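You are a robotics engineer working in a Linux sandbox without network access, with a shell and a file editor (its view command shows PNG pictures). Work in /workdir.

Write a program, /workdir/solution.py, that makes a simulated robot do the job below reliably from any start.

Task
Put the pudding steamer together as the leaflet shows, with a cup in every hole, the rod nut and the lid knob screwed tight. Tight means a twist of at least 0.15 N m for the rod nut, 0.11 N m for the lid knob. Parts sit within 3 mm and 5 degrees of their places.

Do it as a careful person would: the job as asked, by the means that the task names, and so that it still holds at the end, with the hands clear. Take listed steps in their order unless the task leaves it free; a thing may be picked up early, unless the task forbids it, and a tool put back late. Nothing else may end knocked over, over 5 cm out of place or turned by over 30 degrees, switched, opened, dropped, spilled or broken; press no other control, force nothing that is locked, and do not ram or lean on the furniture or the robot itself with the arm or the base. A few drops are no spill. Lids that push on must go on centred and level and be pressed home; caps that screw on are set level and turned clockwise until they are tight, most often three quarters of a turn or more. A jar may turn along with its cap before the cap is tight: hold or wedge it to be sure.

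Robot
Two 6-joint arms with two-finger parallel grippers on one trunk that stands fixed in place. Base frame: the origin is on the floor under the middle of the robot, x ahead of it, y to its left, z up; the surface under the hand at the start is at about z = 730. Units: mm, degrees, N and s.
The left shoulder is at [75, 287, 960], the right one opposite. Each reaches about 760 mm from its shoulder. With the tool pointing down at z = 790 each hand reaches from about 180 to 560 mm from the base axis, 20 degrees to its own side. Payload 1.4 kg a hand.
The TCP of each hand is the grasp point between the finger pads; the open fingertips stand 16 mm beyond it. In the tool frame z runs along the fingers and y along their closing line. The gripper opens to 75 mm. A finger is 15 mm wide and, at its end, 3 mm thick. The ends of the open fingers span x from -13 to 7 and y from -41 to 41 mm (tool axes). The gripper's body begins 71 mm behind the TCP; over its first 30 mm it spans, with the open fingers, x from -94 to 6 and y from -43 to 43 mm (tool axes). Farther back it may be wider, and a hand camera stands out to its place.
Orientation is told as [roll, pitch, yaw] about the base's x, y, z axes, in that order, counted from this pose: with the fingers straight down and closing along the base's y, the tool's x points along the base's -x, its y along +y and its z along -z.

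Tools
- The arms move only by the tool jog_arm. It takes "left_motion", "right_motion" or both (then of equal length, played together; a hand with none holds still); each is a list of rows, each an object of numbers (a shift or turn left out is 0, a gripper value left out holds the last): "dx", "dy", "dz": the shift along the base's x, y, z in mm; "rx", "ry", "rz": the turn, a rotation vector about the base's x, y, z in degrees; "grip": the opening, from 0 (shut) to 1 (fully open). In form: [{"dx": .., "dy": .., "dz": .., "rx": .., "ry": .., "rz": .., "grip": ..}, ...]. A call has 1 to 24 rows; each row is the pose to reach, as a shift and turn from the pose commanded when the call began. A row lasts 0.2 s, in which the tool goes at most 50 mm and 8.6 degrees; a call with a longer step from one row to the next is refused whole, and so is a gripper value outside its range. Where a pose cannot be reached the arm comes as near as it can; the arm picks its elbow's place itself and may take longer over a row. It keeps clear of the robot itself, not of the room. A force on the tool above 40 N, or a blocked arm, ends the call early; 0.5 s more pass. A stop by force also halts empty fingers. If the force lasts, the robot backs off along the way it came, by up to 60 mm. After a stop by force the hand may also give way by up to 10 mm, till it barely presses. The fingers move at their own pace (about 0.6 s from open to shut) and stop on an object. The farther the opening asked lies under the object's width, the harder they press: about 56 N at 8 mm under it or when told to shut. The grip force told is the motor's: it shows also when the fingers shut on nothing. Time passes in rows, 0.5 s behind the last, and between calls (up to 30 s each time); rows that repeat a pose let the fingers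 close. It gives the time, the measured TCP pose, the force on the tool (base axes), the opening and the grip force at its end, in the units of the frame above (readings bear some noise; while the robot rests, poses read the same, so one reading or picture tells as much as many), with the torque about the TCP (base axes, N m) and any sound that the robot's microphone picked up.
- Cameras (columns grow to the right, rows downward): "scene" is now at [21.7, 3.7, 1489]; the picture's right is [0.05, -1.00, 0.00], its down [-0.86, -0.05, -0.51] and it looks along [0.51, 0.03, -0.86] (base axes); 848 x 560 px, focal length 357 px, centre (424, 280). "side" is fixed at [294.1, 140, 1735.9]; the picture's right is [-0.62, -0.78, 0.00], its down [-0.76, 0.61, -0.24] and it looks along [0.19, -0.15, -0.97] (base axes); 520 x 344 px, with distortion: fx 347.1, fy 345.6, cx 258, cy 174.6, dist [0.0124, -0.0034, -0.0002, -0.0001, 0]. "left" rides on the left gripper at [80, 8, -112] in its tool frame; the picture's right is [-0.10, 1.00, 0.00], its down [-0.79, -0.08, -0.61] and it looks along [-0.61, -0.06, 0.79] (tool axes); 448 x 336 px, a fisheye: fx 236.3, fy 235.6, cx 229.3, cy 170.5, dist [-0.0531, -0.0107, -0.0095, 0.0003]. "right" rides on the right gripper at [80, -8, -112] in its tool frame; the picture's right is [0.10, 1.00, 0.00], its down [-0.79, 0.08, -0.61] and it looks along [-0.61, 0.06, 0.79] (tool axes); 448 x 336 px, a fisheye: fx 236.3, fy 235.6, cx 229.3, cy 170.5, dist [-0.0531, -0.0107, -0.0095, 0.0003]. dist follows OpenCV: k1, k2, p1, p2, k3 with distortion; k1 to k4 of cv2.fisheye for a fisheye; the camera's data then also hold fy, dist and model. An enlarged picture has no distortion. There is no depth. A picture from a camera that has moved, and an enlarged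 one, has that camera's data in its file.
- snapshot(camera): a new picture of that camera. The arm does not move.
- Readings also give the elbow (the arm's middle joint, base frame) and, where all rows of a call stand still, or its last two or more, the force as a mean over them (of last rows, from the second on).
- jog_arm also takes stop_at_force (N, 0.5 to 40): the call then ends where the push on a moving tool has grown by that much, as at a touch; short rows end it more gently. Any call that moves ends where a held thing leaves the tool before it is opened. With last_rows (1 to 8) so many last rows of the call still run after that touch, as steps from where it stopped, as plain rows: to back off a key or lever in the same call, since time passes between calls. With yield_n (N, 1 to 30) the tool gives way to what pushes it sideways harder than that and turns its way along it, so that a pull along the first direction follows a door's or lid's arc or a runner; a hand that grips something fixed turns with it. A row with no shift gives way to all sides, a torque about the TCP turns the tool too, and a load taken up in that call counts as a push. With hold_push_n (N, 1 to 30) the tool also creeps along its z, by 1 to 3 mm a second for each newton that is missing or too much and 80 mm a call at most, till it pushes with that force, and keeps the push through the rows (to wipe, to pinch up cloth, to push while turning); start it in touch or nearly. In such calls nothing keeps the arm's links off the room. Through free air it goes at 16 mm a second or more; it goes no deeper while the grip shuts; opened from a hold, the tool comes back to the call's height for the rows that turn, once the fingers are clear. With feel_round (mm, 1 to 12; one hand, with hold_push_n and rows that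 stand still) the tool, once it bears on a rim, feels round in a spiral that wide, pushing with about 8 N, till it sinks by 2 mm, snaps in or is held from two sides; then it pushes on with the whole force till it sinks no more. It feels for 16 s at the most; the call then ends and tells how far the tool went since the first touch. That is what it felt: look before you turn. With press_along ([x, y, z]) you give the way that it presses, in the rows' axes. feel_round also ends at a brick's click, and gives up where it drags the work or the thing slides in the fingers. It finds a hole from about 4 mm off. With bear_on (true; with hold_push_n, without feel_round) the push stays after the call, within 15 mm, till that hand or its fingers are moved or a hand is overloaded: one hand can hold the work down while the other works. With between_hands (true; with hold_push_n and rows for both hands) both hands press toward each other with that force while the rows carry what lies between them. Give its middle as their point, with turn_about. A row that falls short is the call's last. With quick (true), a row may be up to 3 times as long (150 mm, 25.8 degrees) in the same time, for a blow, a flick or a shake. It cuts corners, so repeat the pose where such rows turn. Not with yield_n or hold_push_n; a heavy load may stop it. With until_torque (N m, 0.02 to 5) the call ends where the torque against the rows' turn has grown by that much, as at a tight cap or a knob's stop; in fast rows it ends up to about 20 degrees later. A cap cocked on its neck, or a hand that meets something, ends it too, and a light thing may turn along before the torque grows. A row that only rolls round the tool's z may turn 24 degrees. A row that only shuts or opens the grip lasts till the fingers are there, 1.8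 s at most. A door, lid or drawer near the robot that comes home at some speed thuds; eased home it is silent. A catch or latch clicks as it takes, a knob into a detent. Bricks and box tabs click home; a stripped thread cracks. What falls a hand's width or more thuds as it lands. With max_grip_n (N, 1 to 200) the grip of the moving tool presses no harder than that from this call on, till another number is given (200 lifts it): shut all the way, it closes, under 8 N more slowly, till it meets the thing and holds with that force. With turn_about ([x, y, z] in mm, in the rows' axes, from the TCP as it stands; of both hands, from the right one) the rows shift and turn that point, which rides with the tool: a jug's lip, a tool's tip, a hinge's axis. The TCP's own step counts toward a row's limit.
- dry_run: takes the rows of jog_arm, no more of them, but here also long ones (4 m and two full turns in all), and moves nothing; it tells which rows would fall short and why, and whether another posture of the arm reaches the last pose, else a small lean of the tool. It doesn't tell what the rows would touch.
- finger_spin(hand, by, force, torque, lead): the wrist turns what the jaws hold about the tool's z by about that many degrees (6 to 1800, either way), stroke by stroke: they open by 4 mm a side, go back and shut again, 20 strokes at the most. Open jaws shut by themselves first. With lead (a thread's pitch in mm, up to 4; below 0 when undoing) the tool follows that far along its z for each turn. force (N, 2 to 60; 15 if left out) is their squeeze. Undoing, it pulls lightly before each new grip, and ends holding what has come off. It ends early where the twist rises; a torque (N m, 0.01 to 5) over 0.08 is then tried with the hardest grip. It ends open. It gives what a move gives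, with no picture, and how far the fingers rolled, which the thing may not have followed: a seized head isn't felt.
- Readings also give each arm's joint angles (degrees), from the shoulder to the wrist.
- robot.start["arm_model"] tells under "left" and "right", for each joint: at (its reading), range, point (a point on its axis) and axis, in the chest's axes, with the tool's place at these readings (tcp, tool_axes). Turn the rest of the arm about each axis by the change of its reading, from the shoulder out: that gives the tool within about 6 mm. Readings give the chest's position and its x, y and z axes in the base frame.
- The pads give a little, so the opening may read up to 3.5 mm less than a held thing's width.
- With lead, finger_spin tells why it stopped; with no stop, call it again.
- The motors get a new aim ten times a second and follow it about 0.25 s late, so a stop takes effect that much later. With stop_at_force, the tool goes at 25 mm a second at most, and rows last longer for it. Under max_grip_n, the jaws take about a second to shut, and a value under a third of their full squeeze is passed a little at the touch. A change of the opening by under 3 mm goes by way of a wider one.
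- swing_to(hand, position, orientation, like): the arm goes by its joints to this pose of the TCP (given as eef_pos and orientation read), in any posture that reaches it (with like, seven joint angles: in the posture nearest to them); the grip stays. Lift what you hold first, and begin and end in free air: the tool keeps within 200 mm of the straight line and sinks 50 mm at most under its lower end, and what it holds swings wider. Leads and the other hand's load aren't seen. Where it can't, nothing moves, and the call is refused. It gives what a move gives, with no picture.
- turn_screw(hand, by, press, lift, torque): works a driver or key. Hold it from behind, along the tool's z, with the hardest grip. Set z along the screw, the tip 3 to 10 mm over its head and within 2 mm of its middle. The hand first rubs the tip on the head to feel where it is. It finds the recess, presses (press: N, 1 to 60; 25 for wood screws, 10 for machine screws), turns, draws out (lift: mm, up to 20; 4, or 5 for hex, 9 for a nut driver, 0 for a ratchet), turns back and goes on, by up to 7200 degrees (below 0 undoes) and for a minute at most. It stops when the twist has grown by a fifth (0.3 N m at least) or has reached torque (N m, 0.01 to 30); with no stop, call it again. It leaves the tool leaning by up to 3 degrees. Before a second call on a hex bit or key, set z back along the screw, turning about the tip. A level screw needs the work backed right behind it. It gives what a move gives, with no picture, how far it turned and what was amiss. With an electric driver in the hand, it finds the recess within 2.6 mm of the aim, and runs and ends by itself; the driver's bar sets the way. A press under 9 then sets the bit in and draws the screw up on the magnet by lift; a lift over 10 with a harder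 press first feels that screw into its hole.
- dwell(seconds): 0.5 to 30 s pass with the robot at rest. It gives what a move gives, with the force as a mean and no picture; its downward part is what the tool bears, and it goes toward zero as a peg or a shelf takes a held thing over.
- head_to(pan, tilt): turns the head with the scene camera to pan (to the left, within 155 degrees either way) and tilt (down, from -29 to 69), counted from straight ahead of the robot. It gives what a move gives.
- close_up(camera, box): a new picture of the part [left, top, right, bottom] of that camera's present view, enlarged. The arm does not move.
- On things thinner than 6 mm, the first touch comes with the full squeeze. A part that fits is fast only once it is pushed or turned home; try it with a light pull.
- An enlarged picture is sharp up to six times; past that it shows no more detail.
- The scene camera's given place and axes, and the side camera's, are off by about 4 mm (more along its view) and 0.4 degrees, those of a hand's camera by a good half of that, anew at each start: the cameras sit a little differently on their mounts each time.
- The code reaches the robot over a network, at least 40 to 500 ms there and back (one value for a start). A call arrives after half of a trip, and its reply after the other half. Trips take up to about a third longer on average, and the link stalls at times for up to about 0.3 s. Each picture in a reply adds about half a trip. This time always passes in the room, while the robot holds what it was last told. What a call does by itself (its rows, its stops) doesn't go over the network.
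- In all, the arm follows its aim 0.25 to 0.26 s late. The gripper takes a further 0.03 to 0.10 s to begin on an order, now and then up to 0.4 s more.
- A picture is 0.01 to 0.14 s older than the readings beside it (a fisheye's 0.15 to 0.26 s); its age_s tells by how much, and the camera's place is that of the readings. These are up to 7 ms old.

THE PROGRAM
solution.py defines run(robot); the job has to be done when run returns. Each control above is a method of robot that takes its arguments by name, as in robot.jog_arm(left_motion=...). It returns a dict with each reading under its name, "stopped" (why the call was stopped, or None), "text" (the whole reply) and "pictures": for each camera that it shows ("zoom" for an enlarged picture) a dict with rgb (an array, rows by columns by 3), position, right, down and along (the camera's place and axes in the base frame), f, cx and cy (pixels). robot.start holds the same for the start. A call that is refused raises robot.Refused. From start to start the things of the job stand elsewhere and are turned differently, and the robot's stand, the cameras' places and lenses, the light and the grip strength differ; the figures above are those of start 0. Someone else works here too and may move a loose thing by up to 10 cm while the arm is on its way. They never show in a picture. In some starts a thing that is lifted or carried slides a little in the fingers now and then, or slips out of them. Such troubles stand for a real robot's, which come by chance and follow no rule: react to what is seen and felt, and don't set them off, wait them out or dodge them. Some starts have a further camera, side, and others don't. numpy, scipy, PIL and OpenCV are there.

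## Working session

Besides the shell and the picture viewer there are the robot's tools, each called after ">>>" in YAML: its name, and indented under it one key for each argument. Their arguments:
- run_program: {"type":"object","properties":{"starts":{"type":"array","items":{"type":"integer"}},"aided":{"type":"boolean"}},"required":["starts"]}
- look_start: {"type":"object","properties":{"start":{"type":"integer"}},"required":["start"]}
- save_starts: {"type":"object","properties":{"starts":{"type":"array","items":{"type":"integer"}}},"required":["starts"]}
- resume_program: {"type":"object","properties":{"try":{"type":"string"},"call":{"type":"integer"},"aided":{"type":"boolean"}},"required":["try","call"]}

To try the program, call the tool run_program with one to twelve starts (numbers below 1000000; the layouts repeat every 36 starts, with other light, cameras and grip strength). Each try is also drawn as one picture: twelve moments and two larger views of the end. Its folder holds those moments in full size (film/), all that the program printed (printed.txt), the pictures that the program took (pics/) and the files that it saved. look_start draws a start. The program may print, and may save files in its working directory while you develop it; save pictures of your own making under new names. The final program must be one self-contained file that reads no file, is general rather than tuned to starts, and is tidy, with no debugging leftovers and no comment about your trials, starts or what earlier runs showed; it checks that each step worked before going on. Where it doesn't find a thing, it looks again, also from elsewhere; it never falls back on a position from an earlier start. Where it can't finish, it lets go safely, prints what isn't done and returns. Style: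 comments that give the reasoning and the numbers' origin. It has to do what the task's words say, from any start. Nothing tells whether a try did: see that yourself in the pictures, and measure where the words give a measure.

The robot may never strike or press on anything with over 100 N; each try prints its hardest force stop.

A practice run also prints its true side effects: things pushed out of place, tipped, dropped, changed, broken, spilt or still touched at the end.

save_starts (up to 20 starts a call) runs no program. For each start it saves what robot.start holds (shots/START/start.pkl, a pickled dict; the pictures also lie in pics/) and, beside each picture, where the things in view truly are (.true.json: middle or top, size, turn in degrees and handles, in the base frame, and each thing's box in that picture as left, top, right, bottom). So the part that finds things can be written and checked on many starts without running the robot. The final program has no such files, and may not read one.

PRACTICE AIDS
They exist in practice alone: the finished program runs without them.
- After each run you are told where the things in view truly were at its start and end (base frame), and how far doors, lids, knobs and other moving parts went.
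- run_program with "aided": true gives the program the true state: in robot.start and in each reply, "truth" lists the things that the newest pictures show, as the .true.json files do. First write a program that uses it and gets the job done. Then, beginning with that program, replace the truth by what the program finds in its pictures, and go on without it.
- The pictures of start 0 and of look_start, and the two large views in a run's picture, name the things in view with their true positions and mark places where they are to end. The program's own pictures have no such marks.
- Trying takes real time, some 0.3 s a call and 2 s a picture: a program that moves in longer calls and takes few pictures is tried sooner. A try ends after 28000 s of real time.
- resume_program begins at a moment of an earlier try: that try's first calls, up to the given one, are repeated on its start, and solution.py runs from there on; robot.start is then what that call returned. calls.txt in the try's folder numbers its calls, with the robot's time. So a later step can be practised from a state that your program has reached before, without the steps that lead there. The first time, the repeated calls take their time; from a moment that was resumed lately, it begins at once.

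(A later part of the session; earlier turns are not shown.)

```bash
cd /workdir; cat src/s1_geometry.py src/s2_parts.py
```

```text
import heapq
import itertools
from collections import namedtuple

import cv2
import numpy as np

# ======================================================================================
# Geometry. Poses are 4 x 4 matrices; lengths are in mm and angles in degrees.
# ======================================================================================

UP = np.array([0.0, 0.0, 1.0])
DOWN = np.diag([-1.0, 1.0, -1.0])  # the tool's axes at orientation [0, 0, 0]
RANDOM = np.random.default_rng(0)


class Trouble(Exception):
    """A step did not work; the message says what was seen or felt."""


def turn(vector):
    """Rotation matrix of a rotation vector."""
    return cv2.Rodrigues(np.radians(np.asarray(vector, float)))[0]


def turn_of(matrix):
    """Rotation vector of a rotation matrix."""
    return np.degrees(cv2.Rodrigues(np.ascontiguousarray(matrix))[0].ravel())


def rx(angle):
    return turn([angle, 0, 0])


def ry(angle):
    return turn([0, angle, 0])


def rz(angle):
    return turn([0, 0, angle])


def pose(rotation=np.eye(3), place=(0, 0, 0)):
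    result = np.eye(4)
    result[:3, :3], result[:3, 3] = rotation, place
    return result


def inverse(frame):
    return pose(frame[:3, :3].T, -frame[:3, :3].T @ frame[:3, 3])


def carry(frame, points):
    """Points given in a frame, told in that frame's parent."""
    return np.asarray(points, float) @ frame[:3, :3].T + frame[:3, 3]


def shifted(frame, shift):
    return pose(frame[:3, :3], frame[:3, 3] + shift)


def turned(frame, rotation, pivot):
    return pose(rotation @ frame[:3, :3], rotation @ (frame[:3, 3] - pivot) + pivot)


def nudged(frame, step, pivot=None):
    """A pose after a step of three shifts and three turns, the turns about the pivot."""
    return shifted(turned(frame, turn(step[3:]), frame[:3, 3] if pivot is None else pivot), step[:3])


def step_between(start, end):
    return np.r_[end[:3, 3] - start[:3, 3], turn_of(end[:3, :3] @ start[:3, :3].T)]


def length(vector):
    return float(np.linalg.norm(vector))


def unit(vectors):
    return vectors / (np.linalg.norm(vectors, axis=-1, keepdims=True) + 1e-12)


def heading(vector):
    return float(np.degrees(np.arctan2(vector[1], vector[0])))


def toward(angle):
    """The level unit vector with this heading."""
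    return rz(angle)[:, 0]


def wrap(angle, period=360.0):
    return (angle + period / 2) % period - period / 2


def level_distance(start, end):
    return length((end - start)[:2])


def lean_of(frame):
    """The angle between a pose's z axis and the vertical."""
    return float(np.degrees(np.arccos(np.clip(frame[2, 2], -1, 1))))


def swing(start, end):
    """The shortest rotation that takes one unit vector to another."""
    axis = np.cross(start, end)
    return turn(unit(axis) * np.degrees(np.arctan2(length(axis), start @ end)))


def tool_axes(yaw, pitch):
    """The tool's axes with the closing line level and the fingers pitched forward from straight down."""
    return rz(yaw) @ ry(-pitch) @ DOWN


# ======================================================================================
# The steamer's parts. Each is a solid of revolution with its origin in the middle of its
# underside; the sizes were measured on the parts in enlarged pictures.
# ======================================================================================

TABLE = 730.0  # the height of the surface, as given
BOARD_THICKNESS = 12.0
BOARD_HALF = np.array([170.0, 319.5])

# Columns of an edge point: where it is, the way its edge runs, the way into the face it bounds,
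# a point just off the surface for testing sight, whether that face is the brighter side (+1),
# the darker (-1) or either (0), and by how many mm the drawing may be off.
PLACE, TANGENT, INWARD, PROBE, SHADE, SLACK = slice(0, 3), slice(3, 6), slice(6, 9), slice(9, 12), 12, 13


def edge_rows(place, tangent, inward, probe, shade, slack):
    columns = np.broadcast_arrays(place, tangent, inward, place + probe)
    return np.c_[np.hstack(columns), np.tile([shade, slack], (len(place), 1))]


def ring(radius, height, kind, shade=0, slack=0.1, centre=(0, 0)):
    """A circular edge: round a face that looks up ("top"), a hole in one ("hole"), or a wall's lower end ("foot")."""
    angles = np.linspace(0, 2 * np.pi, int(np.clip(10 * np.sqrt(radius) - 8, 6, 80)), endpoint=False)
    out = np.stack([np.cos(angles), np.sin(angles), 0 * angles], 1)
    inward, probe = {"top": (-out, 0.5 * UP), "hole": (out, 0.5 * UP), "foot": (UP, 0.5 * out)}[kind]
    return edge_rows([*centre, height] + radius * out, np.cross(UP, out), inward, probe, shade, slack)


def line(start, end, inward, shade=0, slack=0.1, spacing=3.0):
    start, end = np.array(start, float), np.array(end, float)
    count = max(2, int(length(end - start) / spacing))
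    places = start + (np.arange(count)[:, None] + 0.5) / count * (end - start)
    return edge_rows(places, unit(end - start), inward, 0.5 * UP - 0.5 * np.array(inward), shade, slack)


def rectangle(near, far, half_width, height, **style):
    """The outline of a level face that runs along x."""
    corners = np.array([[near, -half_width, height], [far, -half_width, height],
                        [far, half_width, height], [near, half_width, height]])
    return np.concatenate([line(a, b, np.cross(UP, unit(b - a)), **style)
                           for a, b in zip(corners, np.roll(corners, -1, 0))])


class Shape:
    """A turned shape: its outline as (radius, height), its edges, and walls whose contours show.
    Upright posts, each as (x, y, radius, height), stand for what is not round."""

    def __init__(self, outline, edges, walls=(), holes=(), dome=(), feet=(), posts=()):
        self.outline, self.edges = np.array(outline, float), np.concatenate(edges)
        self.walls, self.holes, self.dome, self.posts = walls, holes, np.array(dome, float), posts
        self.radius, self.height = self.outline.max(0)
        self.skin = np.concatenate([ring(*corner, "top")[:, PLACE] for corner in outline] + [np.reshape(feet, (-1, 3))])
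        # A map, in mm by radius and height, of the distance to the shape with all under it filled in.
        solid = np.zeros((200, 150), np.uint8)
        for (r0, z0), (r1, z1) in zip(self.outline, self.outline[1:]):
            cv2.fillPoly(solid, [np.int32(np.round([(r0, 50), (r0, z0 + 50), (r1, z1 + 50), (r1, 50)]))], 1)
        self.distances = cv2.distanceTransform(1 - solid, cv2.DIST_L2, 5) - cv2.distanceTransform(solid, cv2.DIST_L2, 5)

    def distance(self, points):
        """How far points (in the shape's axes) are from it; below zero inside, and true up to 50 mm."""
        radius, height = np.hypot(points[:, 0], points[:, 1]), points[:, 2]
        result = self.distances[np.clip(height + 50.5, 0, 199).astype(int), np.clip(radius + 0.5, 0, 149).astype(int)]
        for x, y, size, top in self.posts:
            result = np.minimum(result, np.maximum(np.hypot(points[:, 0] - x, points[:, 1] - y) - size, height - top))
        return result

    def edges_from(self, frame, eye):
        """All edge points, with the contours as they run when seen from the eye."""
        rows = [self.edges]
        local = carry(inverse(frame), eye)
        for (r0, z0), (r1, z1), shade, slack in self.walls:
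            taper = (r1 - r0) / (z1 - z0)
            cosine = (r0 + taper * (local[2] - z0)) / (length(local[:2]) + 1e-9)
            if abs(cosine) < 1:
                for side in (-1, 1):
                    out = toward(heading(local) + side * np.degrees(np.arccos(cosine)))
                    rows.append(line(r0 * out + z0 * UP, r1 * out + z1 * UP, -out, shade, slack, 2.5))
        for below, corner, above in zip(self.dome, self.dome[1:], self.dome[2:]):
            # A dome's contour runs where the slope below a corner and the slope above it face different ways.
            points = ring(*corner, "top", 0, 0.4)
            out, sight = -points[:, INWARD], local - points[:, PLACE]
            facing = [(out * sight).sum(1) * dz - sight[:, 2] * dr > 0 for dr, dz in (corner - below, above - corner)]
            points[:, INWARD] -= UP
            points[:, PROBE] += 0.5 * out
            rows.append(points[facing[0] != facing[1]])
        rows = np.concatenate(rows)
        axes = frame[:3, :3].T
        return np.c_[carry(frame, rows[:, PLACE]), rows[:, TANGENT] @ axes, rows[:, INWARD] @ axes,
                     carry(frame, rows[:, PROBE]), rows[:, SHADE:]]

    def hides(self, points, eye):
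        """Whether the shape stands between each point and the eye (both in its own axes)."""
        rays, middle = eye - points, UP * self.height / 2 - points
        share = np.clip((rays * middle).sum(1) / (rays ** 2).sum(1), 0, 1)
        near = np.linalg.norm(middle - share[:, None] * rays, axis=1) < np.hypot(self.radius, self.height / 2)
        result = np.zeros(len(points), bool)
        if not near.any():
            return result
        (x, y, z), (dx, dy, dz) = points[near].T[:, :, None], rays[near].T[:, :, None]
        (r0, z0), (r1, z1) = self.outline[:-1].T, self.outline[1:].T
        level = z0 == z1
        taper = (r1 - r0) / np.where(level, 1, z1 - z0)
        radius, growth = r0 + taper * (z - z0), taper * dz
        a, b, c = dx * dx + dy * dy - growth ** 2, x * dx + y * dy - radius * growth, x * x + y * y - radius ** 2
        with np.errstate(invalid="ignore", divide="ignore"):
            for sign in (-1, 1):
                t = np.where(level, (z0 - z) / dz, (-b + sign * np.sqrt(b * b - a * c)) / a)
                hit_x, hit_y, hit_z = x + t * dx, y + t * dy, z + t * dz
                reach = np.hypot(hit_x, hit_y)
                hit = (t > 0) & (t < 1) & np.where(level, (reach - r0) * (reach - r1) < 0, (hit_z - z0) * (hit_z - z1) < 0)
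                for hole_x, hole_y in self.holes:
                    hit &= np.hypot(hit_x - hole_x, hit_y - hole_y) > HOLE_RADIUS
                result[near] |= hit.any(1)
        return result


class Board(Shape):
    """The board that the parts are laid out on; its origin is in the middle of its top."""

    def hides(self, points, eye):
        crossing = points + (eye - points) * (points[:, 2:] / (points[:, 2:] - eye[2]))
        return (points[:, 2] < 0) & (abs(crossing[:, :2]) < BOARD_HALF).all(1)


HOLE_RADIUS = 21.8
HOLES = [41.0 * toward(angle)[:2] for angle in (0, 120, 240)]
STEAM_HOLES = [radius * toward(angle + side)[:2] for angle in (60, 180, 300)
               for radius, side in ((30, 0), (44, 0), (58, 0), (56, 14), (56, -14))]
DOME = [(75.9, 1), (74.2, 58.9), (71.1, 65.1), (64.3, 69.8), (55.6, 74.6), (42, 80.3), (22, 85.3), (3, 87.8)]


def plate_edges(height):
    return ([ring(69, height, "top", 1)] + [ring(HOLE_RADIUS, height, "hole", 1, centre=hole) for hole in HOLES]
            + [ring(2, height, "hole", 1, 0.2, hole) for hole in STEAM_HOLES])


def bore_edges(height):
    """The mouth of the tube or of the flat tier's hub: a bright face, a chamfer and the dark bore."""
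    return [ring(8, height, "top", 1), ring(5.6, height, "hole", 1, 0.15), ring(4.4, height - 1.3, "hole", 1, 0.15)]


SHAPES = {
    "board": Board([(0, 0)], [rectangle(-BOARD_HALF[0], BOARD_HALF[0], BOARD_HALF[1], 0, slack=1.0, spacing=15)],
                   posts=[(-110, y, 5, 12) for y in (-142, -202)]),
    "pan": Shape([(0, 0), (72, 0), (74, 32), (80, 34), (81, 45.3), (79, 45.3), (78, 34), (72, 34), (71, 2), (0, 2)],
                 [ring(81, 45.3, "top", 1, 0.3)] + [rectangle(*ends, 19.5, 29.5, slack=0.8) for ends in ((-103, -60), (60, 103))],
                 posts=[(x, y, 11, 30) for x in (-94, -80, 80, 94) for y in (-10, 10)]),
    "footed tier": Shape([(0, 23.7), (69, 23.7), (69, 25.7), (4, 25.7), (4, 92), (3, 93.4), (0, 93.4)],
                         plate_edges(25.7) + [ring(3, 93.4, "top", 1)], [((4, 28), (4, 91), 0, 0.1)], HOLES,
                         feet=[51 * toward(angle) for angle in (60, 180, 300)]),
    "flat tier": Shape([(4.4, 0), (69, 0), (69, 2.2), (8, 2.2), (8, 16), (5.6, 16), (4.4, 14.7), (4.4, 0)],
                       plate_edges(2.2) + bore_edges(16), [((8, 3), (8, 16), 0, 0.1)], HOLES),
    "cup": Shape([(0, 0), (16.6, 0), (21.2, 19.8), (24.7, 20), (24.7, 30), (25.5, 31.3), (23.9, 31.3), (23.9, 21), (20.4, 21),
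                  (15.6, 1), (0, 1)],
                 [ring(25.6, 31.3, "top", 1, 0.2), ring(20.4, 21, "hole", 0, 0.2), ring(15.4, 1, "top", 0, 0.3),
                  ring(24.7, 20, "foot", 0, 0.4), ring(16.6, 0, "foot", 0, 0.4)],
                 [((16.6, 0), (21.2, 19.8), 0, 0.4), ((24.7, 20), (24.7, 30), 0, 0.4)]),
    "tube": Shape([(4.4, 0), (8, 0), (8, 40), (5.6, 40), (4.4, 38.7), (4.4, 0)],
                  bore_edges(40) + [ring(8, 0, "foot")], [((8, 1), (8, 39), 0, 0.1)]),
    "nut": Shape([(4.1, 0), (9, 0), (9, 5), (12.4, 5), (12.4, 17), (11.5, 17.7), (4.1, 17.7), (4.1, 0)],
                 [ring(12.3, 17.2, "top", 1, 0.4), ring(4.1, 17.7, "hole", 1), ring(12.4, 5, "foot", 0, 0.4),
                  ring(9, 0, "foot", 0, 0.2)], [((12.5, 5), (12.5, 17), 0, 0.3), ((9, 0), (9, 5), 0, 0.2)]),
    # The lid's wall mirrors what is round it, so its edges there count for little.
    "lid": Shape(DOME + [(3, 96.8), (1.7, 98), (0, 98)], [ring(75.9, 1, "foot", 0, 2), ring(3, 87.8, "foot", 0, 0.2), ring(1.7, 98, "top")],
                 [(*DOME[:2], 0, 2), ((3, 88), (3, 96.8), 0, 0.1)], dome=DOME),
    "knob": Shape([(0, 0), (10.8, 0), (10.8, 12), (16, 14), (16, 24.2), (13.1, 27.2), (0, 27.2)],
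                  [ring(13.1, 27.2, "top"), ring(16, 24.2, "top"), ring(16, 14, "foot", 0, 0.3),
                   ring(10.8, 0, "foot", 0, 0.3)], [((16, 14), (16, 24), 0, 0.1), ((10.8, 0), (10.8, 12), 0, 0.2)]),
}


class Gripper:
    """The gripper at one opening, in the tool's axes. A finger is a three-cornered plate: its edge on the
    camera's side is straight, its end 10 mm wide and 3 mm thick, and its far edge slants back at 45 degrees."""

    def __init__(self, opening):
        self.half = opening / 2

    @staticmethod
    def thickness(depth):
        return np.interp(depth, [-50, -10, 16], [24, 7.7, 2.9])

    def edges_from(self, frame, eye):
        """The fingers' outline as the hand's camera sees it; this is only used in the tool's axes."""
        rows = []
        for side in (-1, 1):
            tip, knee, root = ([5.5, side * (self.half + self.thickness(z)), z] for z in (16, -10, -30))
            across = np.array([0, side, 0])
            rows += [line(tip, knee, -across, -1, 0.2, 1.5), line(knee, root, -across, -1, 0.3, 1.5),
                     line([5.5, side * self.half, 16], tip, -UP, -1, 0.1, 0.5),
                     line([-4.5, side * self.half, 16], [-40, side * self.half, -20], across, -1, 0.3)]
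        return np.concatenate(rows)

    def hides(self, points, eye):
        """Whether a finger or the body, each grown by 1.5 mm, stands between each point and the eye."""
        blocks = [[((1, 0, 0), 7), ((0, 0, 1), 17.5), ((-1, 0, 1.1), 24), ((0, -side, 0), 1.5 - self.half),
                   ((0, side, 0.3), self.half + 9.2), ((0, 0, -1), 70)] for side in (-1, 1)]
        blocks.append([((1, 0, 0), 9), ((-1, 0, 0), 96), ((0, 1, 0), 65), ((0, -1, 0), 65), ((0, 0, 1), -56), ((0, 0, -1), 200)])
        result = np.zeros(len(points), bool)
        for block in blocks:
            normals, limits = (np.array(column, float) for column in zip(*block))
            rate = (eye - points) @ normals.T + 1e-9
            crossing = (limits - points @ normals.T) / rate
            result |= np.where(rate < 0, crossing, 0).max(1).clip(0) < np.where(rate > 0, crossing, 1).min(1).clip(None, 1)
        return result

    def points(self):
        """Points on the fingers, the body and the camera, for keeping clear of things."""
        rim = [(5.5, z) for z in range(16, -57, -8)] + [(-4.5 - s, 16 - s) for s in range(0, 45, 5)] + [(-64, -38), (-80, -48)]
        fingers = [(x, side * (self.half + outer * self.thickness(z)), z) for x, z in rim for side in (-1, 1) for outer in (0, 1)]
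        body = itertools.product((-94, -70, -45, -20, 6), (-50, -25, 0, 25, 50), (-58, -100))
        camera = itertools.product((65, 82, 99), (-22, 0, 22), (-100, -118, -136))
        return np.array(fingers + list(body) + list(camera), float)


KNOWN = np.array([0.4, 0.4, 0.2, 0.15, 0.15, 0.3])  # the doubt in the pose of a part at rest that has been seen well


class Body:
    """Anything with a pose; a part also has a name and a shape."""

    def __init__(self, frame, name=None, shape=None):
        self.pose, self.name, self.shape = frame, name, shape or SHAPES.get(name)
        self.doubt = KNOWN  # standard deviations of the pose: three shifts and three turns, in the base's axes

    def place(self, height=0.0):
        """The point on its axis at this height."""
        return carry(self.pose, height * UP)

    def middle(self):
        return self.place(self.shape.height / 2)

    def skin(self):
        return carry(self.pose, self.shape.skin)

    def distance(self, points):
        return self.shape.distance(carry(inverse(self.pose), points)).min()
```

```bash
cd /workdir; cat src/s3_vision.py
```

```text
# ======================================================================================
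# Seeing. Everything is measured in one way: the edges of known shapes are drawn into a
# picture, and the poses that are free are changed till they lie on the picture's edges.
# ======================================================================================

class Picture:
    """One picture with its lens, and its edges at several scales."""

    def __init__(self, data):
        self.rgb = np.asarray(data["rgb"])
        self.height, self.width = self.rgb.shape[:2]
        self.focal = np.array([data["f"], data.get("fy", data["f"])], float)
        self.centre = np.array([data["cx"], data["cy"]], float) - 0.5  # told from a pixel's corner
        self.fisheye = data["dist"] if data.get("model") == "fisheye" else None
        left, _, right = np.linalg.svd(np.array([data["right"], data["down"], data["along"]]).T)
        self.pose = pose(left @ right, data["position"])
        # Brightness, and blue against red: the hue tells steel from the board and from wood
        # even where they are equally bright. Red and green weigh most, as the board is blue.
        red, green, blue = np.moveaxis(self.rgb.astype(np.float32), 2, 0)
        self.tones = np.dstack([0.5 * red + 0.4 * green + 0.1 * blue, 0.9 * (blue - red)])
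        self.slopes = self.slopes_of(self.tones, 0.8)
        self.fields = {}

    @staticmethod
    def slopes_of(tones, blur):
        smooth = cv2.GaussianBlur(tones, (0, 0), blur)
        return np.dstack([cv2.Scharr(smooth, cv2.CV_32F, 1, 0), cv2.Scharr(smooth, cv2.CV_32F, 0, 1)]) / 32

    def field(self, level):
        """Edge directions at 1 / 2^level of the size: two channels unsigned, two signed."""
        if level not in self.fields:
            tones = self.tones
            for _ in range(level):
                tones = cv2.pyrDown(tones)
            slopes = self.slopes_of(tones, 0.7)
            across, along = slopes[..., :2], slopes[..., 2:]
            power = (slopes ** 2).sum(2) + 4.0 ** 2  # grain gives slopes of up to about 4 levels a pixel
            field = np.dstack([(across ** 2 - along ** 2).sum(2) / power, 2 * (across * along).sum(2) / power,
                               across[..., 0] / np.sqrt(power), along[..., 0] / np.sqrt(power)])
            self.fields[level] = cv2.GaussianBlur(field, (0, 0), 0.8)
        return self.fields[level]

    def project(self, points):
        """Pixels of points given in the camera's axes; those out of the lens's field land far outside."""
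        flat, depth = points[..., :2], points[..., 2:]
        if self.fisheye is None:
            return np.where(depth > 5, self.centre + self.focal * flat / np.maximum(depth, 5), -1e4)
        radius = np.linalg.norm(flat, axis=-1, keepdims=True) + 1e-9
        angle = np.arctan2(radius, depth)
        bent = angle * (1 + sum(k * angle ** (2 * i + 2) for i, k in enumerate(self.fisheye)))
        return np.where(angle < 1.0, self.centre + self.focal * flat * bent / radius, -1e4)  # black from 1.03 rad on

    def inside(self, pixels, margin=3):
        return ((pixels > margin) & (pixels < [self.width - 1 - margin, self.height - 1 - margin])).all(-1)


def sample(image, pixels):
    """Values of an image at a two-dimensional array of pixels."""
    return cv2.remap(image, pixels.astype(np.float32), None, cv2.INTER_LINEAR, borderMode=cv2.BORDER_CONSTANT)


class Freedom:
    """How some bodies may have moved together: each column of the basis is one standard deviation."""

    def __init__(self, bodies, basis, pivot=None):
        self.bodies = bodies
        self.pivot = bodies[0].pose[:3, 3].copy() if pivot is None else pivot
        basis = np.asarray(basis, float)
        self.basis = np.diag(basis)[:, basis > 0] if basis.ndim == 1 else basis


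class Fit:
    """The poses that make the drawn edges of some parts meet the edges in pictures from one camera.
    Screens only hide things. Minor freedoms are too small to be searched; they only take up small errors."""

    def __init__(self, pictures, camera, parts, freedoms, screens=(), minor=()):
        self.pictures, self.camera, self.parts, self.screens = pictures, camera, list(parts), list(screens)
        self.freedoms, self.major = list(freedoms) + list(minor), len(freedoms)
        self.columns = np.cumsum([0] + [freedom.basis.shape[1] for freedom in self.freedoms])
        self.state = np.zeros(self.columns[-1])  # in standard deviations
        self.spread = np.eye(len(self.state))
        self.views = []

    def pose_of(self, body, minor=True):
        result = body.pose
        for index in reversed(range(len(self.freedoms) if minor else self.major)):
            freedom, state = self.freedoms[index], self.state[self.columns[index]:self.columns[index + 1]]
            if body in freedom.bodies:
                result = nudged(result, freedom.basis @ state, freedom.pivot)
        return result

    def draw(self):
        """Find the edge points in sight, their pixels, and how these move with the state."""
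        camera = self.pose_of(self.camera)
        eye, to_camera = camera[:3, 3], inverse(camera)
        poses = {body: self.pose_of(body) for body in self.parts + self.screens}
        edges = [part.shape.edges_from(poses[part], eye) for part in self.parts]
        owner = np.repeat(np.arange(len(edges)), [len(rows) for rows in edges])
        edges = np.concatenate(edges)
        wanted = np.any([picture.inside(picture.project(carry(to_camera, edges[:, PLACE])))
                         for picture in self.pictures], axis=0)
        for body, frame in poses.items():
            if body in self.parts and isinstance(body.shape, Gripper):
                continue  # only its outline is drawn
            back = inverse(frame)
            wanted[wanted] = ~body.shape.hides(carry(back, edges[wanted, PROBE]), carry(back, eye))
        edges, owner = edges[wanted], owner[wanted]
        motion = np.zeros((len(edges), 3, len(self.state)))
        for freedom, first, last in zip(self.freedoms, self.columns, self.columns[1:]):
            share = np.array([float(part in freedom.bodies) - (self.camera in freedom.bodies) for part in self.parts])
            lever = (edges[:, PLACE] - freedom.pivot)[:, :, None]
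            swept = np.cross(np.radians(freedom.basis[3:])[None], lever, axis=1)
            motion[:, :, first:last] = share[owner, None, None] * (freedom.basis[:3] + swept)
        self.views = []
        for picture in self.pictures:
            pixels = picture.project(carry(to_camera, edges[:, PLACE]))
            seen = picture.inside(pixels)
            rows, pixels = edges[seen], pixels[seen]
            lens = np.stack([picture.project(carry(to_camera, rows[:, PLACE] + 0.01 * axis)) - pixels
                             for axis in np.eye(3)], axis=2) / 0.01
            normal = unit(np.einsum("nij,nj->ni", lens, rows[:, TANGENT])) @ [[0, 1], [-1, 0]]
            normal *= np.where(np.einsum("ni,nij,nj->n", normal, lens, rows[:, INWARD]) < 0, -1, 1)[:, None]
            self.views.append(dict(picture=picture, pixels=pixels, normal=normal, owner=owner[seen],
                                   motion=lens @ motion[seen], edges=rows,
                                   noise=np.hypot(0.3, rows[:, SLACK] * np.linalg.norm(lens, axis=(1, 2)) / 1.4)))

    def score(self, steps, blur, shading=1.0):
        """How well edges of the right direction and shading lie under the drawn ones, for each trial step."""
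        total, count = np.zeros(len(steps)), 0
        for view in self.views:
            if not len(view["pixels"]):
                continue
            every = slice(None, None, 1 + len(view["pixels"]) // 250)
            zoom = view["picture"].focal[0] / min(picture.focal[0] for picture in self.pictures)
            level = int(np.clip(np.round(np.log2(blur * zoom)), 0, 4))
            pixels = view["pixels"][every] + np.einsum("nij,kj->kni", view["motion"][every], steps, optimize=True)
            x, y = view["normal"][every].T
            shade = shading * view["edges"][every, SHADE]
            wanted = np.stack([x * x - y * y, 2 * x * y, shade * x, shade * y], 1).astype(np.float32)
            total += sample(view["picture"].field(level), pixels / 2 ** level).reshape(len(steps), -1) @ wanted.ravel()
            count += len(wanted)
        return total / max(count, 1)

    def search(self):
        """Try random states from the whole doubt, then ever nearer round the best, on ever finer edges."""
        self.draw()
        widest = min(picture.focal[0] for picture in self.pictures)
        rows = np.concatenate([np.einsum("ni,nij->nj", view["normal"], view["motion"])
                               * widest / view["picture"].focal[0] for view in self.views])
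        if len(rows) < 8:
            return self
        rows[:, self.columns[self.major]:] = 0
        power, ways = np.linalg.eigh(rows.T @ rows / len(rows))
        power, ways = power[-self.columns[self.major]:], ways[:, -self.columns[self.major]:]
        effect = np.sqrt(np.maximum(power, 1e-9))  # pixels for one standard deviation along each way
        finest = widest / max(picture.focal[0] for picture in self.pictures)
        blur, seeds, width = max(effect.max() / 4, finest), np.zeros((1, len(effect))), 1.3 * np.ones(len(effect))
        tries = int(np.clip(150 * np.prod(np.maximum(effect / blur, 1)), 200, 5000))
        while True:
            steps = seeds[:, None] + RANDOM.normal(size=(len(seeds), tries, len(effect))) * width * (effect > blur / 3)
            steps[:, 0] = seeds
            steps = steps.reshape(-1, len(effect))
            merit = self.score(steps @ ways.T, blur) - 0.004 * ((self.state + steps @ ways.T) ** 2).sum(1)
            order = np.argsort(-merit)
            kept = [order[0]]
            for index in order[1:300]:
                if len(kept) < 8 and np.linalg.norm((steps[kept] - steps[index]) * effect, axis=1).min() > 1.5 * blur:
                    kept.append(index)
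            if blur < 0.75 * finest:
                break
            seeds, tries, width, blur = steps[kept], 120, np.minimum(0.7, 0.6 * blur / effect), blur * 0.6
        self.state = self.state + ways @ steps[order[0]]
        return self

    @staticmethod
    def match(view, reach):
        """Distance along each normal to the likeliest edge within reach, and that edge's strength."""
        offsets = np.linspace(-1, 1, 25) * reach[:, None]
        slopes = sample(view["picture"].slopes, view["pixels"][:, None] + offsets[..., None] * view["normal"][:, None])
        x, y = view["normal"].T[:, :, None, None]
        across, along = slopes[..., :2] * x + slopes[..., 2:] * y, slopes[..., 2:] * x - slopes[..., :2] * y
        strength = np.linalg.norm(across, axis=2)
        merit = np.sqrt(np.maximum(strength - np.linalg.norm(along, axis=2), 0))
        merit *= np.where(across[..., 0] * view["edges"][:, SHADE, None] < 0, 0.4, 1.0)
        merit *= np.exp(-(offsets / reach[:, None]) ** 2)
        peak = (strength[:, 1:-1] >= strength[:, :-2]) & (strength[:, 1:-1] > strength[:, 2:])
        best, each = (merit[:, 1:-1] * peak).argmax(1) + 1, np.arange(len(reach))
        before, at, after = (strength[each, best + k] for k in (-1, 0, 1))
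        fine = np.clip(0.5 * (before - after) / (before - 2 * at + after - 1e-9), -1, 1) * reach / 12
        found = peak[each, best - 1] & (at > 1.5 * np.linalg.norm(along[each, best], axis=1))
        return offsets[each, best] + fine, at * found

    def refine(self, reaches=(5, 3.5, 2.5, 2, 2)):
        """Least squares on the distances to the nearest edges; those far off count for little."""
        for reach in reaches:
            self.draw()
            self.views = [view for view in self.views if len(view["pixels"])]
            if not self.views:
                break
            for view in self.views:
                view["gap"], view["strength"] = self.match(view, reach + 1.5 * view["noise"])
                view["rows"] = np.einsum("ni,nij->nj", view["normal"], view["motion"])
            rows, gap, noise, strength, owner = (np.concatenate([view[key] for view in self.views])
                                                 for key in ("rows", "gap", "noise", "strength", "owner"))
            # A part's errors go together, so however many points it has, they count as 30 at most.
            trust = strength ** 2 / (strength ** 2 + 5.0 ** 2)
            trust *= np.minimum(1, 30 / (np.bincount(owner, trust) + 1e-9))[owner] / noise ** 2
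            step = np.zeros(len(self.state))
            for tolerance in (0.6 * reach, 0.4 * reach, 0.25 * reach, 0.2 * reach):
                weight = trust / (1 + ((gap - rows @ step) / (tolerance + 1.5 * noise)) ** 2) ** 2
                self.spread = np.linalg.inv(rows.T @ (rows * weight[:, None]) + np.eye(len(step)))
                step = self.spread @ (rows.T @ (weight * gap) - self.state)
            self.state = self.state + step
            for view in self.views:
                view["met"] = (view["strength"] > 2.5) & (abs(view["gap"] - view["rows"] @ step) < 0.4 + 1.5 * view["noise"])
        return self

    def count(self, part):
        return sum(int((view["owner"] == self.parts.index(part)).sum()) for view in self.views)

    def support(self, part):
        """The share of a part's edge points in sight that lie on an edge of the picture."""
        met = sum(int(view["met"][view["owner"] == self.parts.index(part)].sum()) for view in self.views)
        return met / max(self.count(part), 10)
```

```bash
cd /workdir; cat src/s4_arm.py
```

```text
# ======================================================================================
# The arms. Their readings are off by up to 10 mm and 6 degrees, so each arm learns its own
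# errors from its camera, and all poses below are true ones unless they are called "read".
# ======================================================================================

# Joint ranges and link lengths are those of robot.start["arm_model"]; its third joint never moves.
JOINT_RANGE = np.array([[-148, 173], [-88, 118], [2, 175], [-88, 88], [2, 178], [-118, 118]], float)
UPPER_ARM, FOREARM, WRIST, HAND = 264.0, np.array([245.0, 0, 60]), 74.0, np.array([44.0, 0, 166.35])
FULL_OPENING = 75.0
FRICTION_LAG = np.array([0.12, 0.33, 0.25, 0.3, 0.28, 0.2])  # by how much each joint trails its command, as measured
STIFFNESS = np.array([1.4, 1.4, 1.4, 0.2, 0.2, 0.2])  # N m a degree, from the torque readings against that lag

# What an arm's errors are made of, each with its usual size and its spread. The load is the hand's own
# weight: it bends the joints, and lays the two last ones against one side of their play.
ERROR_GROUPS = dict(zero=([0, 0, 1, 0, 0, 0], [1.5, 1.5, 1.8, 2.2, 1.5, 2.2]), bend=([0, -0.2, 0.7, 1, 3], [0.3, 0.5, 1, 1, 3]),
                    play=([0, 0], [0.2, 0.2]), frame=([2, 0, 0, 0, -0.8, 0], [7, 7, 4, 0.4, 0.4, 0.5]),
                    tool=([0] * 6, [1.2, 1.2, 1.2, 0.3, 0.3, 0.3]), local=([0] * 6, [0.9, 0.9, 0.7, 0.2, 0.2, 0.2]))
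USUAL_ERRORS, ERROR_SPREAD = (np.concatenate(column).astype(float) for column in zip(*ERROR_GROUPS.values()))
LOCAL = slice(-6, None)  # what no joint error explains holds only near the posture in which it was seen


class Link:
    """The robot, with its newest readings."""

    def __init__(self, robot):
        self.robot, self.readings = robot, robot.start

    def call(self, control, **arguments):
        try:
            reply = getattr(self.robot, control)(**arguments)
        except self.robot.Refused as refusal:
            raise Trouble(f"{control} was refused: {refusal}") from None
        if "left_eef_pos" in reply:
            self.readings = reply
        return reply

    def snapshot(self, camera):
        return self.call("snapshot", camera=camera)["pictures"][camera]

    def close_up(self, camera, box):
        return self.call("close_up", camera=camera, box=[int(edge) for edge in box])["pictures"]["zoom"]


class Arm:
    def __init__(self, link, name):
        self.link, self.name, self.side = link, name, 1 if name == "left" else -1
        self.shoulder = np.array(link.readings["chest position"]) + [60, 300 * self.side, 0]
        self.aim = self.read()  # the pose last commanded, from which a call's rows are counted
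        self.target, self.way = self.joints(), np.zeros(6)  # the posture it was meant to give; how each joint last turned
        self.errors, self.doubt = USUAL_ERRORS.copy(), np.diag(ERROR_SPREAD ** 2)
        self.seen_at = self.joints()
        self.mount = inverse(self.aim) @ Picture(link.readings["pictures"][name]).pose  # the camera, in the tool's axes
        self.held = None  # the part in the fingers, with its pose in the tool's axes
        self.calibrated = False

    # ---- readings ----

    def reading(self, what):
        return self.link.readings[f"{self.name}_{what}"]

    def read(self):
        roll, pitch, yaw = self.reading("orientation")
        return pose(rz(yaw) @ ry(pitch) @ rx(roll) @ DOWN, self.reading("eef_pos"))

    def joints(self):
        joints = self.inverse_kinematics(self.read())
        return np.delete(self.reading("joint angles"), 2) if joints is None else joints

    def opening(self):
        return self.reading("width")

    def pose(self):
        return self.true_pose(self.joints())

    # ---- kinematics ----

    def chain(self, joints):
        """The tool's pose, and for joints 2 to 6 a point on the axis and the axis."""
        swivel = rz(-self.side * joints[0])
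        forward = swivel @ ry(joints[1:4].sum() - 180)
        second = self.shoulder + 20 * swivel[:, 0]
        elbow = second + swivel @ ry(joints[1]) @ (UPPER_ARM * UP)
        fourth = elbow + swivel @ ry(joints[1] + joints[2] - 90) @ FOREARM
        wrist = fourth - WRIST * forward[:, 2]
        axes = forward @ rx(self.side * (joints[4] - 90)) @ rz(self.side * joints[5]) @ DOWN
        return (pose(axes, wrist + axes @ HAND), np.array([second, elbow, fourth, wrist, wrist]),
                np.array([swivel[:, 1]] * 3 + [self.side * forward[:, 0], -self.side * axes[:, 2]]))

    def inverse_kinematics(self, read):
        wrist = read[:3, 3] - read[:3, :3] @ HAND - self.shoulder
        swivel = heading(wrist)
        rest = rz(-swivel) @ read[:3, :3] @ DOWN
        pitch = np.arctan2(rest[0, 2], rest[2, 2])
        out, up = length(wrist[:2]) - 20 + WRIST * np.sin(pitch), wrist[2] + WRIST * np.cos(pitch)
        forearm = length(FOREARM)
        cosine = (out ** 2 + up ** 2 - UPPER_ARM ** 2 - forearm ** 2) / (2 * UPPER_ARM * forearm)
        if abs(cosine) >= 1:
            return None
        bend = np.arccos(cosine)
        second = np.degrees(np.arctan2(out, up) - np.arctan2(forearm * np.sin(bend), UPPER_ARM + forearm * cosine))
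        third = np.degrees(bend + np.arctan2(FOREARM[2], FOREARM[0]))
        return np.array([-self.side * swivel, second, third, np.degrees(pitch) + 180 - second - third,
                         90 - self.side * np.degrees(np.arcsin(rest[1, 2])), self.side * heading(rest[1, 1::-1])])

    def true_pose(self, joints, errors=None):
        if errors is None:
            errors = self.errors.copy()
            errors[LOCAL] *= self.nearness(joints)
        zero, bend, play, frame, tool, local = np.split(errors, [6, 11, 13, 19, 25])
        read, points, axes = self.chain(joints)
        # The weights (N) of upper arm, forearm, wrist and hand are rough: only the course of the load matters.
        weights, places = np.array([10, 9, 4.5, 10]), np.r_[(points[:3] + points[1:4]) / 2, [carry(read, [-39, 0, -96])]]
        levers = places[None] - points[:, None]
        borne = weights * (np.arange(4) >= np.array([0, 1, 2, 3, 3])[:, None])
        load = (borne * (levers[..., 0] * axes[:, None, 1] - levers[..., 1] * axes[:, None, 0])).sum(1) / 1000
        bent = joints + zero + np.r_[0, bend * load] + np.r_[0, 0, 0, 0, play * np.tanh(load[3:] / [0.05, 0.01])]
        result = self.chain(bent)[0] @ pose(turn(tool[3:]), tool[:3])
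        return nudged(nudged(result, frame, np.array([450, 0, TABLE + 100])), local)

    def nearness(self, joints):
        return np.exp(-(length(joints - self.seen_at) / 35) ** 2)

    def joints_for(self, goal, margin=0.0):
        """The joint readings that put the tool truly at the goal; None if it is out of reach."""
        read = goal
        for _ in range(1 if margin else 3):  # one pass is near enough for telling what is in reach
            joints = self.inverse_kinematics(read)
            if joints is None:
                return None
            read = goal @ inverse(self.true_pose(joints)) @ read
        joints = self.inverse_kinematics(read)
        if joints is None or (abs(joints - JOINT_RANGE.mean(1)) > np.ptp(JOINT_RANGE, axis=1) / 2 - margin).any():
            return None
        # The elbow is straight at 14 degrees; near there the hand can hardly be steered.
        return joints if joints[2] > 20 + 3 * margin else None

    def reaches(self, *goals, margin=4.0):
        return all(self.joints_for(goal, margin) is not None for goal in goals)

    # ---- learning the errors ----

    def expect(self):
        """The tool's pose now, its covariance, and how it depends on the errors."""
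        joints = self.joints()
        fade = np.ones(len(self.errors))
        fade[LOCAL] = 0.9 * self.nearness(joints)
        self.errors = self.errors * fade
        self.doubt = self.doubt * np.outer(fade, fade) + np.diag((1 - fade ** 2) * ERROR_SPREAD ** 2)
        self.seen_at = joints
        now = self.true_pose(joints, self.errors)
        slopes = np.array([step_between(now, self.true_pose(joints, self.errors + 0.05 * change)) / 0.05
                           for change in np.eye(len(self.errors))]).T
        return now, slopes @ self.doubt @ slopes.T, slopes

    def learn(self, slopes, before, step, after):
        """Take in that the tool was seen a step from where it was expected, and its covariance shrank."""
        gain = self.doubt @ slopes.T @ np.linalg.inv(before)
        self.errors = self.errors + gain @ step
        self.doubt = self.doubt - gain @ (before - after) @ gain.T

    # ---- moving ----

    def give(self, joints):
        """The degrees by which each joint gives way when the tool presses down with 1 N."""
        tool, points, axes = self.chain(joints)
        return np.r_[0, -np.cross(axes, tool[:3, 3] - points)[:, 2]] / 1000 / STIFFNESS

    def send(self, aims, grip=None, **options):
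        """Command these read poses, one a row, or more rows where a step is longer than a row may be."""
        poses = []
        for start, end in zip([self.aim] + aims, aims):
            step = step_between(start, end)
            count = 1 + int(max(length(step[:3]) / 48, length(step[3:]) / 8.4))
            poses += [nudged(start, step * (k + 1) / count) for k in range(count)]
        for first in range(0, len(poses), 24):
            rows = [dict(zip(("dx", "dy", "dz", "rx", "ry", "rz"), step_between(self.aim, aim).tolist()))
                    for aim in poses[first:first + 24]]
            if grip is not None:
                rows[min(1, len(rows) - 1)]["grip"] = float(np.clip(grip / FULL_OPENING, 0, 1))
            reply = self.link.call("jog_arm", **{f"{self.name}_motion": rows}, **options)
            self.aim = poses[first + len(rows) - 1]
            why = reply["stopped"] or reply.get(f"{self.name} hand out of reach, approached as far as the arm can")
            if why:
                self.aim, self.target, self.way = self.read(), self.joints(), np.zeros(6)
                raise Trouble(f"the {self.name} arm stopped: {why}")

    def follow(self, postures, pace=35.0, grip=None, press=0.0, **options):
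        """Go by the joints through these postures, at up to pace mm and 7.5 degrees a row, pressing down with so many N.
        Each joint is commanded ahead by its friction lag."""
        aims = []
        for end in postures:
            step = step_between(self.chain(self.target)[0], self.chain(end)[0])
            count = 1 + int(max(length(step[:3]) / pace, length(step[3:]) / 7.5, abs(end - self.target).max() / 7.5))
            self.way = np.clip(self.way + (end - self.target) / FRICTION_LAG, -1, 1)
            for joints in np.linspace(self.target, end, count + 1)[1:]:
                aims.append(self.chain(joints + self.way * FRICTION_LAG + press * self.give(joints))[0])
            self.target = end
        self.send(aims + aims[-1:], grip, **options)  # the last pose twice, to be at rest for a picture

    def postures(self, goals):
        postures = [self.joints_for(goal) for goal in goals]
        if any(joints is None for joints in postures):
            raise Trouble(f"the {self.name} arm cannot reach {np.round(goals[-1][:3, 3])}")
        return postures

    @staticmethod
    def straight(start, goal):
        step = step_between(start, goal)
        count = 1 + int(max(length(step[:3]) / 15, length(step[3:]) / 7))
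        return [nudged(start, step * (k + 1) / count) for k in range(count)]

    def slide(self, goal, pace=15.0, **options):
        """Go to the goal along a straight line."""
        self.follow(self.postures(self.straight(self.true_pose(self.target), goal)), pace, **options)

    def miss(self):
        """The step from where the tool was sent to where it is."""
        return step_between(self.chain(self.target)[0], self.read())

    def trim(self, share=1.0):
        """In free air, take the miss as a fault of the command: the weight of a load, or a call that was cut short."""
        self.aim = nudged(self.aim, share * self.miss())

    def land(self, goal, tolerance=1.5, tries=4, point=(0, 0, 0), rise=8.0):
        """Bring a point of the tool to rest at its goal in free air. Returns by how far it missed, sideways.
        Each try arrives from above, as the joints only get over their sticking with a run-up."""
        end, above = self.postures([goal, shifted(goal, rise * UP)])
        run_up = np.where(above - end < -0.1, -1, 1) * np.maximum(abs(above - end), 2.5 * FRICTION_LAG)
        for attempt in range(tries):
            self.follow([end + run_up, end + run_up, end + run_up / 2, end], 7.0)
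            gap = carry(self.pose(), point) - carry(goal, point)
            if length(gap) > (12 if attempt else 30):
                raise Trouble(f"the {self.name} hand is held up {length(gap):.0f} mm from its goal")
            if length(gap[:2]) < tolerance and abs(gap[2]) < 1 + tolerance:
                break
            self.trim(1.0 if length(gap) > 2.5 else 0.6)
        return length(gap[:2])

    def grip(self, opening, force=200.0):
        """Open or shut the fingers, in a row of their own, which lasts till they are there. Before that, the
        command gives up its lead and its push, or the jolt would let the joints creep on."""
        self.send([self.chain(self.target)[0]] * 3, opening, max_grip_n=force)
```

```bash
cd /workdir; cat src/s5_survey.py
```

```text
# ======================================================================================
# Finding the parts with the head's camera. Colour tells where something lies, and the
# edges tell what it is and how it lies.
# ======================================================================================

TILE = np.array([212, 140])  # a part of the head's picture that comes back enlarged four times


def warmth(picture):
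    """The logarithm of red over blue. Its differences do not depend on light or colour cast."""
    logs = np.log(cv2.GaussianBlur(picture.rgb.astype(np.float32), (0, 0), 1.0) + 3)
    return logs[..., 0] - logs[..., 2]


def level_grid(frame, near, far, half_width, spacing):
    """Points on a level rectangle that runs along a frame's x."""
    x, y = np.meshgrid(np.arange(near, far, spacing), np.arange(-half_width, half_width, spacing), indexing="ij")
    return carry(frame, np.dstack([x, y, 0 * x]))


def seen_at(picture, camera, image, points):
    """What an image of the picture's size shows at these points."""
    return sample(image, picture.project(carry(inverse(camera.pose), points)))


def find_board(picture, camera):
    """The board is the one large blue thing on the table."""
    grid = level_grid(pose(place=(TABLE + BOARD_THICKNESS) * UP), 100, 1000, 700, 4.0)
    view = seen_at(picture, camera, warmth(picture), grid)
    blue = np.float32(view < np.percentile(view, 3) + 0.25)
    size = np.int32(BOARD_HALF[::-1] / 2)
    filled = 2 * cv2.boxFilter(blue, -1, tuple(size), normalize=False) - cv2.boxFilter(blue, -1, tuple(size + 16), normalize=False)
    board = Body(pose(place=grid[np.unravel_index(filled.argmax(), filled.shape)]), "board")
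    fit = Fit([picture], camera, [board], [Freedom([board], [12, 12, 0, 0, 0, 3])]).search().refine()
    if fit.support(board) < 0.4:
        raise Trouble("the board is not in sight")
    board.pose = fit.pose_of(board)
    return board


def mosaic(link, wide, camera, points):
    """One enlarged picture that holds all these points, put together from close-ups of the head's picture."""
    pixels = wide.project(carry(inverse(camera.pose), points))
    size = np.array([wide.width, wide.height])
    count = np.minimum(np.ceil(np.ptp(pixels, axis=0) / TILE), size // TILE).astype(int)
    corner = np.clip((pixels.min(0) + pixels.max(0) - count * TILE) / 2, 0, size - count * TILE).astype(int)
    tiles = []
    for row, column in np.ndindex(*count[::-1]):
        left, top = corner + TILE * [column, row]
        tile = link.close_up("scene", [left, top, left + TILE[0], top + TILE[1]])
        exposure = wide.rgb[top:top + TILE[1], left:left + TILE[0]].mean((0, 1)) / np.mean(tile["rgb"], (0, 1))
        tiles.append(dict(tile, rgb=tile["rgb"] * exposure))  # each close-up has an exposure of its own
    rgb = np.vstack([np.hstack([tile["rgb"] for tile in tiles[k:k + count[0]]]) for k in range(0, len(tiles), count[0])])
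    return Picture(dict(tiles[0], rgb=rgb * 130 / rgb.mean()))  # as bright as the edges' thresholds expect


STOCK = {"pan": 1, "lid": 1, "footed tier": 1, "flat tier": 1, "cup": 6, "knob": 1, "tube": 1, "nut": 1}
LARGE = ("pan", "lid", "footed tier", "flat tier")
# The height of the face that shows as a patch of colour; steel walls only mirror what they stand on.
FACES = {"pan": 40, "lid": 62, "footed tier": 26, "flat tier": 2, "cup": 28, "knob": 22, "tube": 38, "nut": 14}
PERIODS = {"pan": 180, "footed tier": 120, "flat tier": 120}  # after this turn they look the same again
# How a small part may lean: first as it lies on its side, then as it does on the board's edge.
LEANS = {"cup": (69, 180, 22, 45, 95), "knob": (70, 180, 90, 40), "tube": (90, 70), "nut": (90, 180, 50)}


def overlap(part, other):
    """Whether two parts that lie loose would be in each other."""
    return length(part.middle() - other.middle()) < 0.7 * (part.shape.radius + other.shape.radius)


class Survey:
    """The search for parts in one picture."""

    def __init__(self, scene, picture, camera, known):
        self.scene, self.picture, self.camera, self.known = scene, picture, camera, list(known)
        self.eye = camera.pose[:3, 3]
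        self.grid = level_grid(scene.board.pose, -BOARD_HALF[0] - 85, BOARD_HALF[0] + 130, BOARD_HALF[1] + 110, 2.0)
        warm = warmth(picture)
        warm -= np.median(seen_at(picture, camera, warm, self.grid)[scene.ground(self.grid) > TABLE])
        # Against the board, grey things measure 0.17 to 0.6, the wood 0.86 and brass over 1.3. The opening
        # takes away the grey seam in which the board's blue and the wood's brown mix.
        grey = cv2.morphologyEx(np.float32((warm > 0.17) & (warm < 0.62)), cv2.MORPH_OPEN, np.ones((3, 3)))
        self.grey, self.brass = (seen_at(picture, camera, cv2.blur(mask, (3, 3)), self.grid) for mask in (grey, np.float32(warm > 1.3)))
        for part in known:
            self.explain(part)

    def cover(self, part):
        """The cells of the grid that a part hides."""
        points = part.skin()
        points = self.eye + (points - self.eye) * (self.grid[0, 0, 2] - self.eye[2]) / (points[:, 2:] - self.eye[2])
        cells = (points - self.grid[0, 0]) @ self.scene.board.pose[:3, 1::-1] / 2
        mask = cv2.fillConvexPoly(np.zeros_like(self.grey), cv2.convexHull(np.int32(np.round(cells))), 1)
        return cv2.dilate(mask, np.ones((3, 3)))

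    def explain(self, part):
        rest = 1 - self.cover(part)
        self.grey, self.brass = self.grey * rest, self.brass * rest

    def patches(self, mask, radii):
        """The middles of round patches with these radii, the clearest first."""
        merit = np.zeros_like(mask)
        for radius in radii:
            reach = np.hypot(*np.mgrid[-radius - 6:radius + 7, -radius - 6:radius + 7]) * 2
            disc, halo = np.float32(reach < radius), np.float32((reach > 1.25 * radius + 2) & (reach < 1.25 * radius + 12))
            merit = np.maximum(merit, np.sqrt(radius) * cv2.filter2D(mask, -1, disc / disc.sum() - 1.2 * halo / halo.sum()))
        for _ in range(14):
            cell = np.unravel_index(merit.argmax(), merit.shape)
            if merit[cell] < 0.6:
                return
            near = np.linalg.norm(self.grid - self.grid[cell], axis=2) < 1.2 * max(radii)
            merit[near] = 0
            yield self.grid[cell], near

    def settle(self, part):
        """Slide a part along the line of sight till it rests on what is under it."""
        sight = unit(part.middle() - self.eye)
        shifts = np.arange(-40, 60, 1.0)[:, None] * sight / -sight[2]
        skin = part.skin()
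        points = skin[skin[:, 2] < skin[:, 2].min() + 14] + shifts[:, None]
        gaps = (points[..., 2] - self.scene.ground(points, -2.5)).min(1)
        first = np.argmax(gaps < 0.5)
        part.pose = shifted(part.pose, shifts[first] + max(gaps[first], -0.5) * sight / -sight[2])
        return part

    def guesses(self, name, point, lean):
        """A part with this lean, turned every way, its patch of colour on the line of sight through the point."""
        period = 360 if lean % 180 else PERIODS.get(name, 1)
        for way in range(0, period, 5 if name in LARGE else 15):
            axes, middle = rz(way) @ ry(lean), SHAPES[name].height / 2
            face = middle * axes[:, 2] + (FACES[name] - middle) * abs(axes[2, 2]) * UP
            yield self.settle(Body(pose(axes, point - face), name))

    def fit(self, part, doubt):
        near = [other for other in self.known if length(other.place() - part.place()) < 200]
        return Fit([self.picture], self.camera, [part], [Freedom([part], doubt, part.middle())], near + [self.scene.board])

    def adjust(self, part):
        """Bring a part that is placed within a few mm onto its edges. Returns the share of them that it meets."""
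        straddles = np.ptp(self.scene.ground(part.skin())) > 0
        upright = abs(part.pose[2, 2]) > 0.999 and not (straddles and part.name == "footed tier")
        lean = 0 if upright else 7
        for search in (True, False):
            fit = self.fit(part, [2.5, 2.5, 0, lean, lean, 6 if part.name in PERIODS else lean])
            fit = (fit.search() if search else fit).refine()
            part.pose = fit.pose_of(part)
            self.settle(part)
        part.doubt = np.array([1, 1, 0.3 + lean / 7, 0.2 + lean / 2, 0.2 + lean / 2, 1 + lean / 2])
        return fit.support(part)

    def oddness(self, part):
        """How much speaks against a part's lying this way: parts mostly stand, and lean only on the board's edge."""
        odd = 0.25 * any(length(part.middle() - place) < 20 for name, place in self.scene.ruled_out if name == part.name)
        if part.pose[2, 2] > 0.9999:
            return odd + 0.2 * (part.place()[2] - self.scene.ground(part.place()) > 4)
        if part.name in LARGE:
            return odd + 0.06
        if min(abs(lean_of(part.pose) - lean) for lean in LEANS[part.name][:2]) < 8:
            return odd + 0.06
        base = 2 * part.shape.outline[1, 0]  # with one side of this on the board, it leans the least
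        propped = np.ptp(self.scene.ground(part.skin())) > 0 and lean_of(part.pose) > np.degrees(np.arcsin(BOARD_THICKNESS / base)) - 4
        return odd + (0.06 if propped else 0.3)

    def ranked(self, name, point, lean, reach):
        """Guesses near a point by how well they meet the coarse edges, each at its two best places."""
        steps = np.array(list(itertools.product(np.arange(-reach, reach + 1, 3.0 if name in LARGE else 1.5), repeat=2)))
        found = []
        for part in self.guesses(name, point, lean):
            fit = self.fit(part, [1, 1, 0, 0, 0, 0])
            fit.draw()
            scores = fit.score(steps, 3 if name in LARGE else 2, 0.3) * min(1, fit.count(part) / 40)
            for _ in range(2):
                best = scores.argmax()
                found.append((scores[best], Body(shifted(part.pose, [*steps[best], 0]), name)))
                scores[np.linalg.norm(steps - steps[best], axis=1) < 3.5] = 0
        return sorted(found, key=lambda entry: -entry[0])

    def recognise(self, names, point, patch):
        """The part that best explains a patch of colour, and how well. Only a fit to the fine edges
        can tell the parts and their leans apart."""
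        found = []
        for name in names:
            for lean in (0, *LEANS.get(name, ())):
                for _, part in self.ranked(name, point, lean, 24 if name in LARGE else 12)[:3]:
                    support = self.adjust(part)
                    left_over = (patch * (1 - self.cover(part))).sum() / (patch.sum() + 10)
                    found.append((support - left_over - self.oddness(part), part))
        return max(found, key=lambda entry: entry[0])

    def candidates(self, names, colour, radii, wanted):
        """What patches of colour may be; then, by edges alone, upright parts that are still wanted."""
        for point, near in self.patches(getattr(self, colour), radii):
            missing, patch = [name for name in names if name in wanted], getattr(self, colour) * near
            if missing and patch.sum() > 5:
                yield self.recognise(missing, point, patch)
        for name in names:
            if name in wanted and name not in PERIODS:
                found = [self.ranked(name, point, 0, 24)[0] for point in self.grid[12::24, 12::24].reshape(-1, 3)]
                for _, part in sorted(found, key=lambda entry: -entry[0])[:12]:
                    yield self.adjust(part) - self.oddness(part) - 0.05, part

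    def confirm(self, part):
        """Whether a part still lies where it did."""
        seen = Body(part.pose, part.name)
        if self.adjust(seen) - self.oddness(seen) < 0.6:
            return False
        self.accept(seen, [part.name], [])
        return True

    def search(self, wanted):
        """Look for these parts, the large ones first, as they may hide the others. Returns those found.
        A part meets 65 to 95 % of its edges; other things rarely meet half of them by chance."""
        found, wanted = [], list(wanted)
        for group in ((LARGE, "grey", (70,)), (("nut",), "brass", (11,)), (("cup", "knob", "tube"), "grey", (8, 15, 24))):
            doubtful = []
            for merit, part in self.candidates(*group, wanted):
                if merit > 0.65:
                    self.accept(part, wanted, found)
                elif merit > 0.45:
                    doubtful.append((merit, part))
            for _, part in sorted(doubtful, key=lambda entry: -entry[0]):
                self.accept(part, wanted, found)
        return found

    def accept(self, part, wanted, found):
        if part.name in wanted and not any(overlap(part, other) for other in self.known):
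            wanted.remove(part.name)
            found.append(part)
            self.known.append(part)
            self.explain(part)
```

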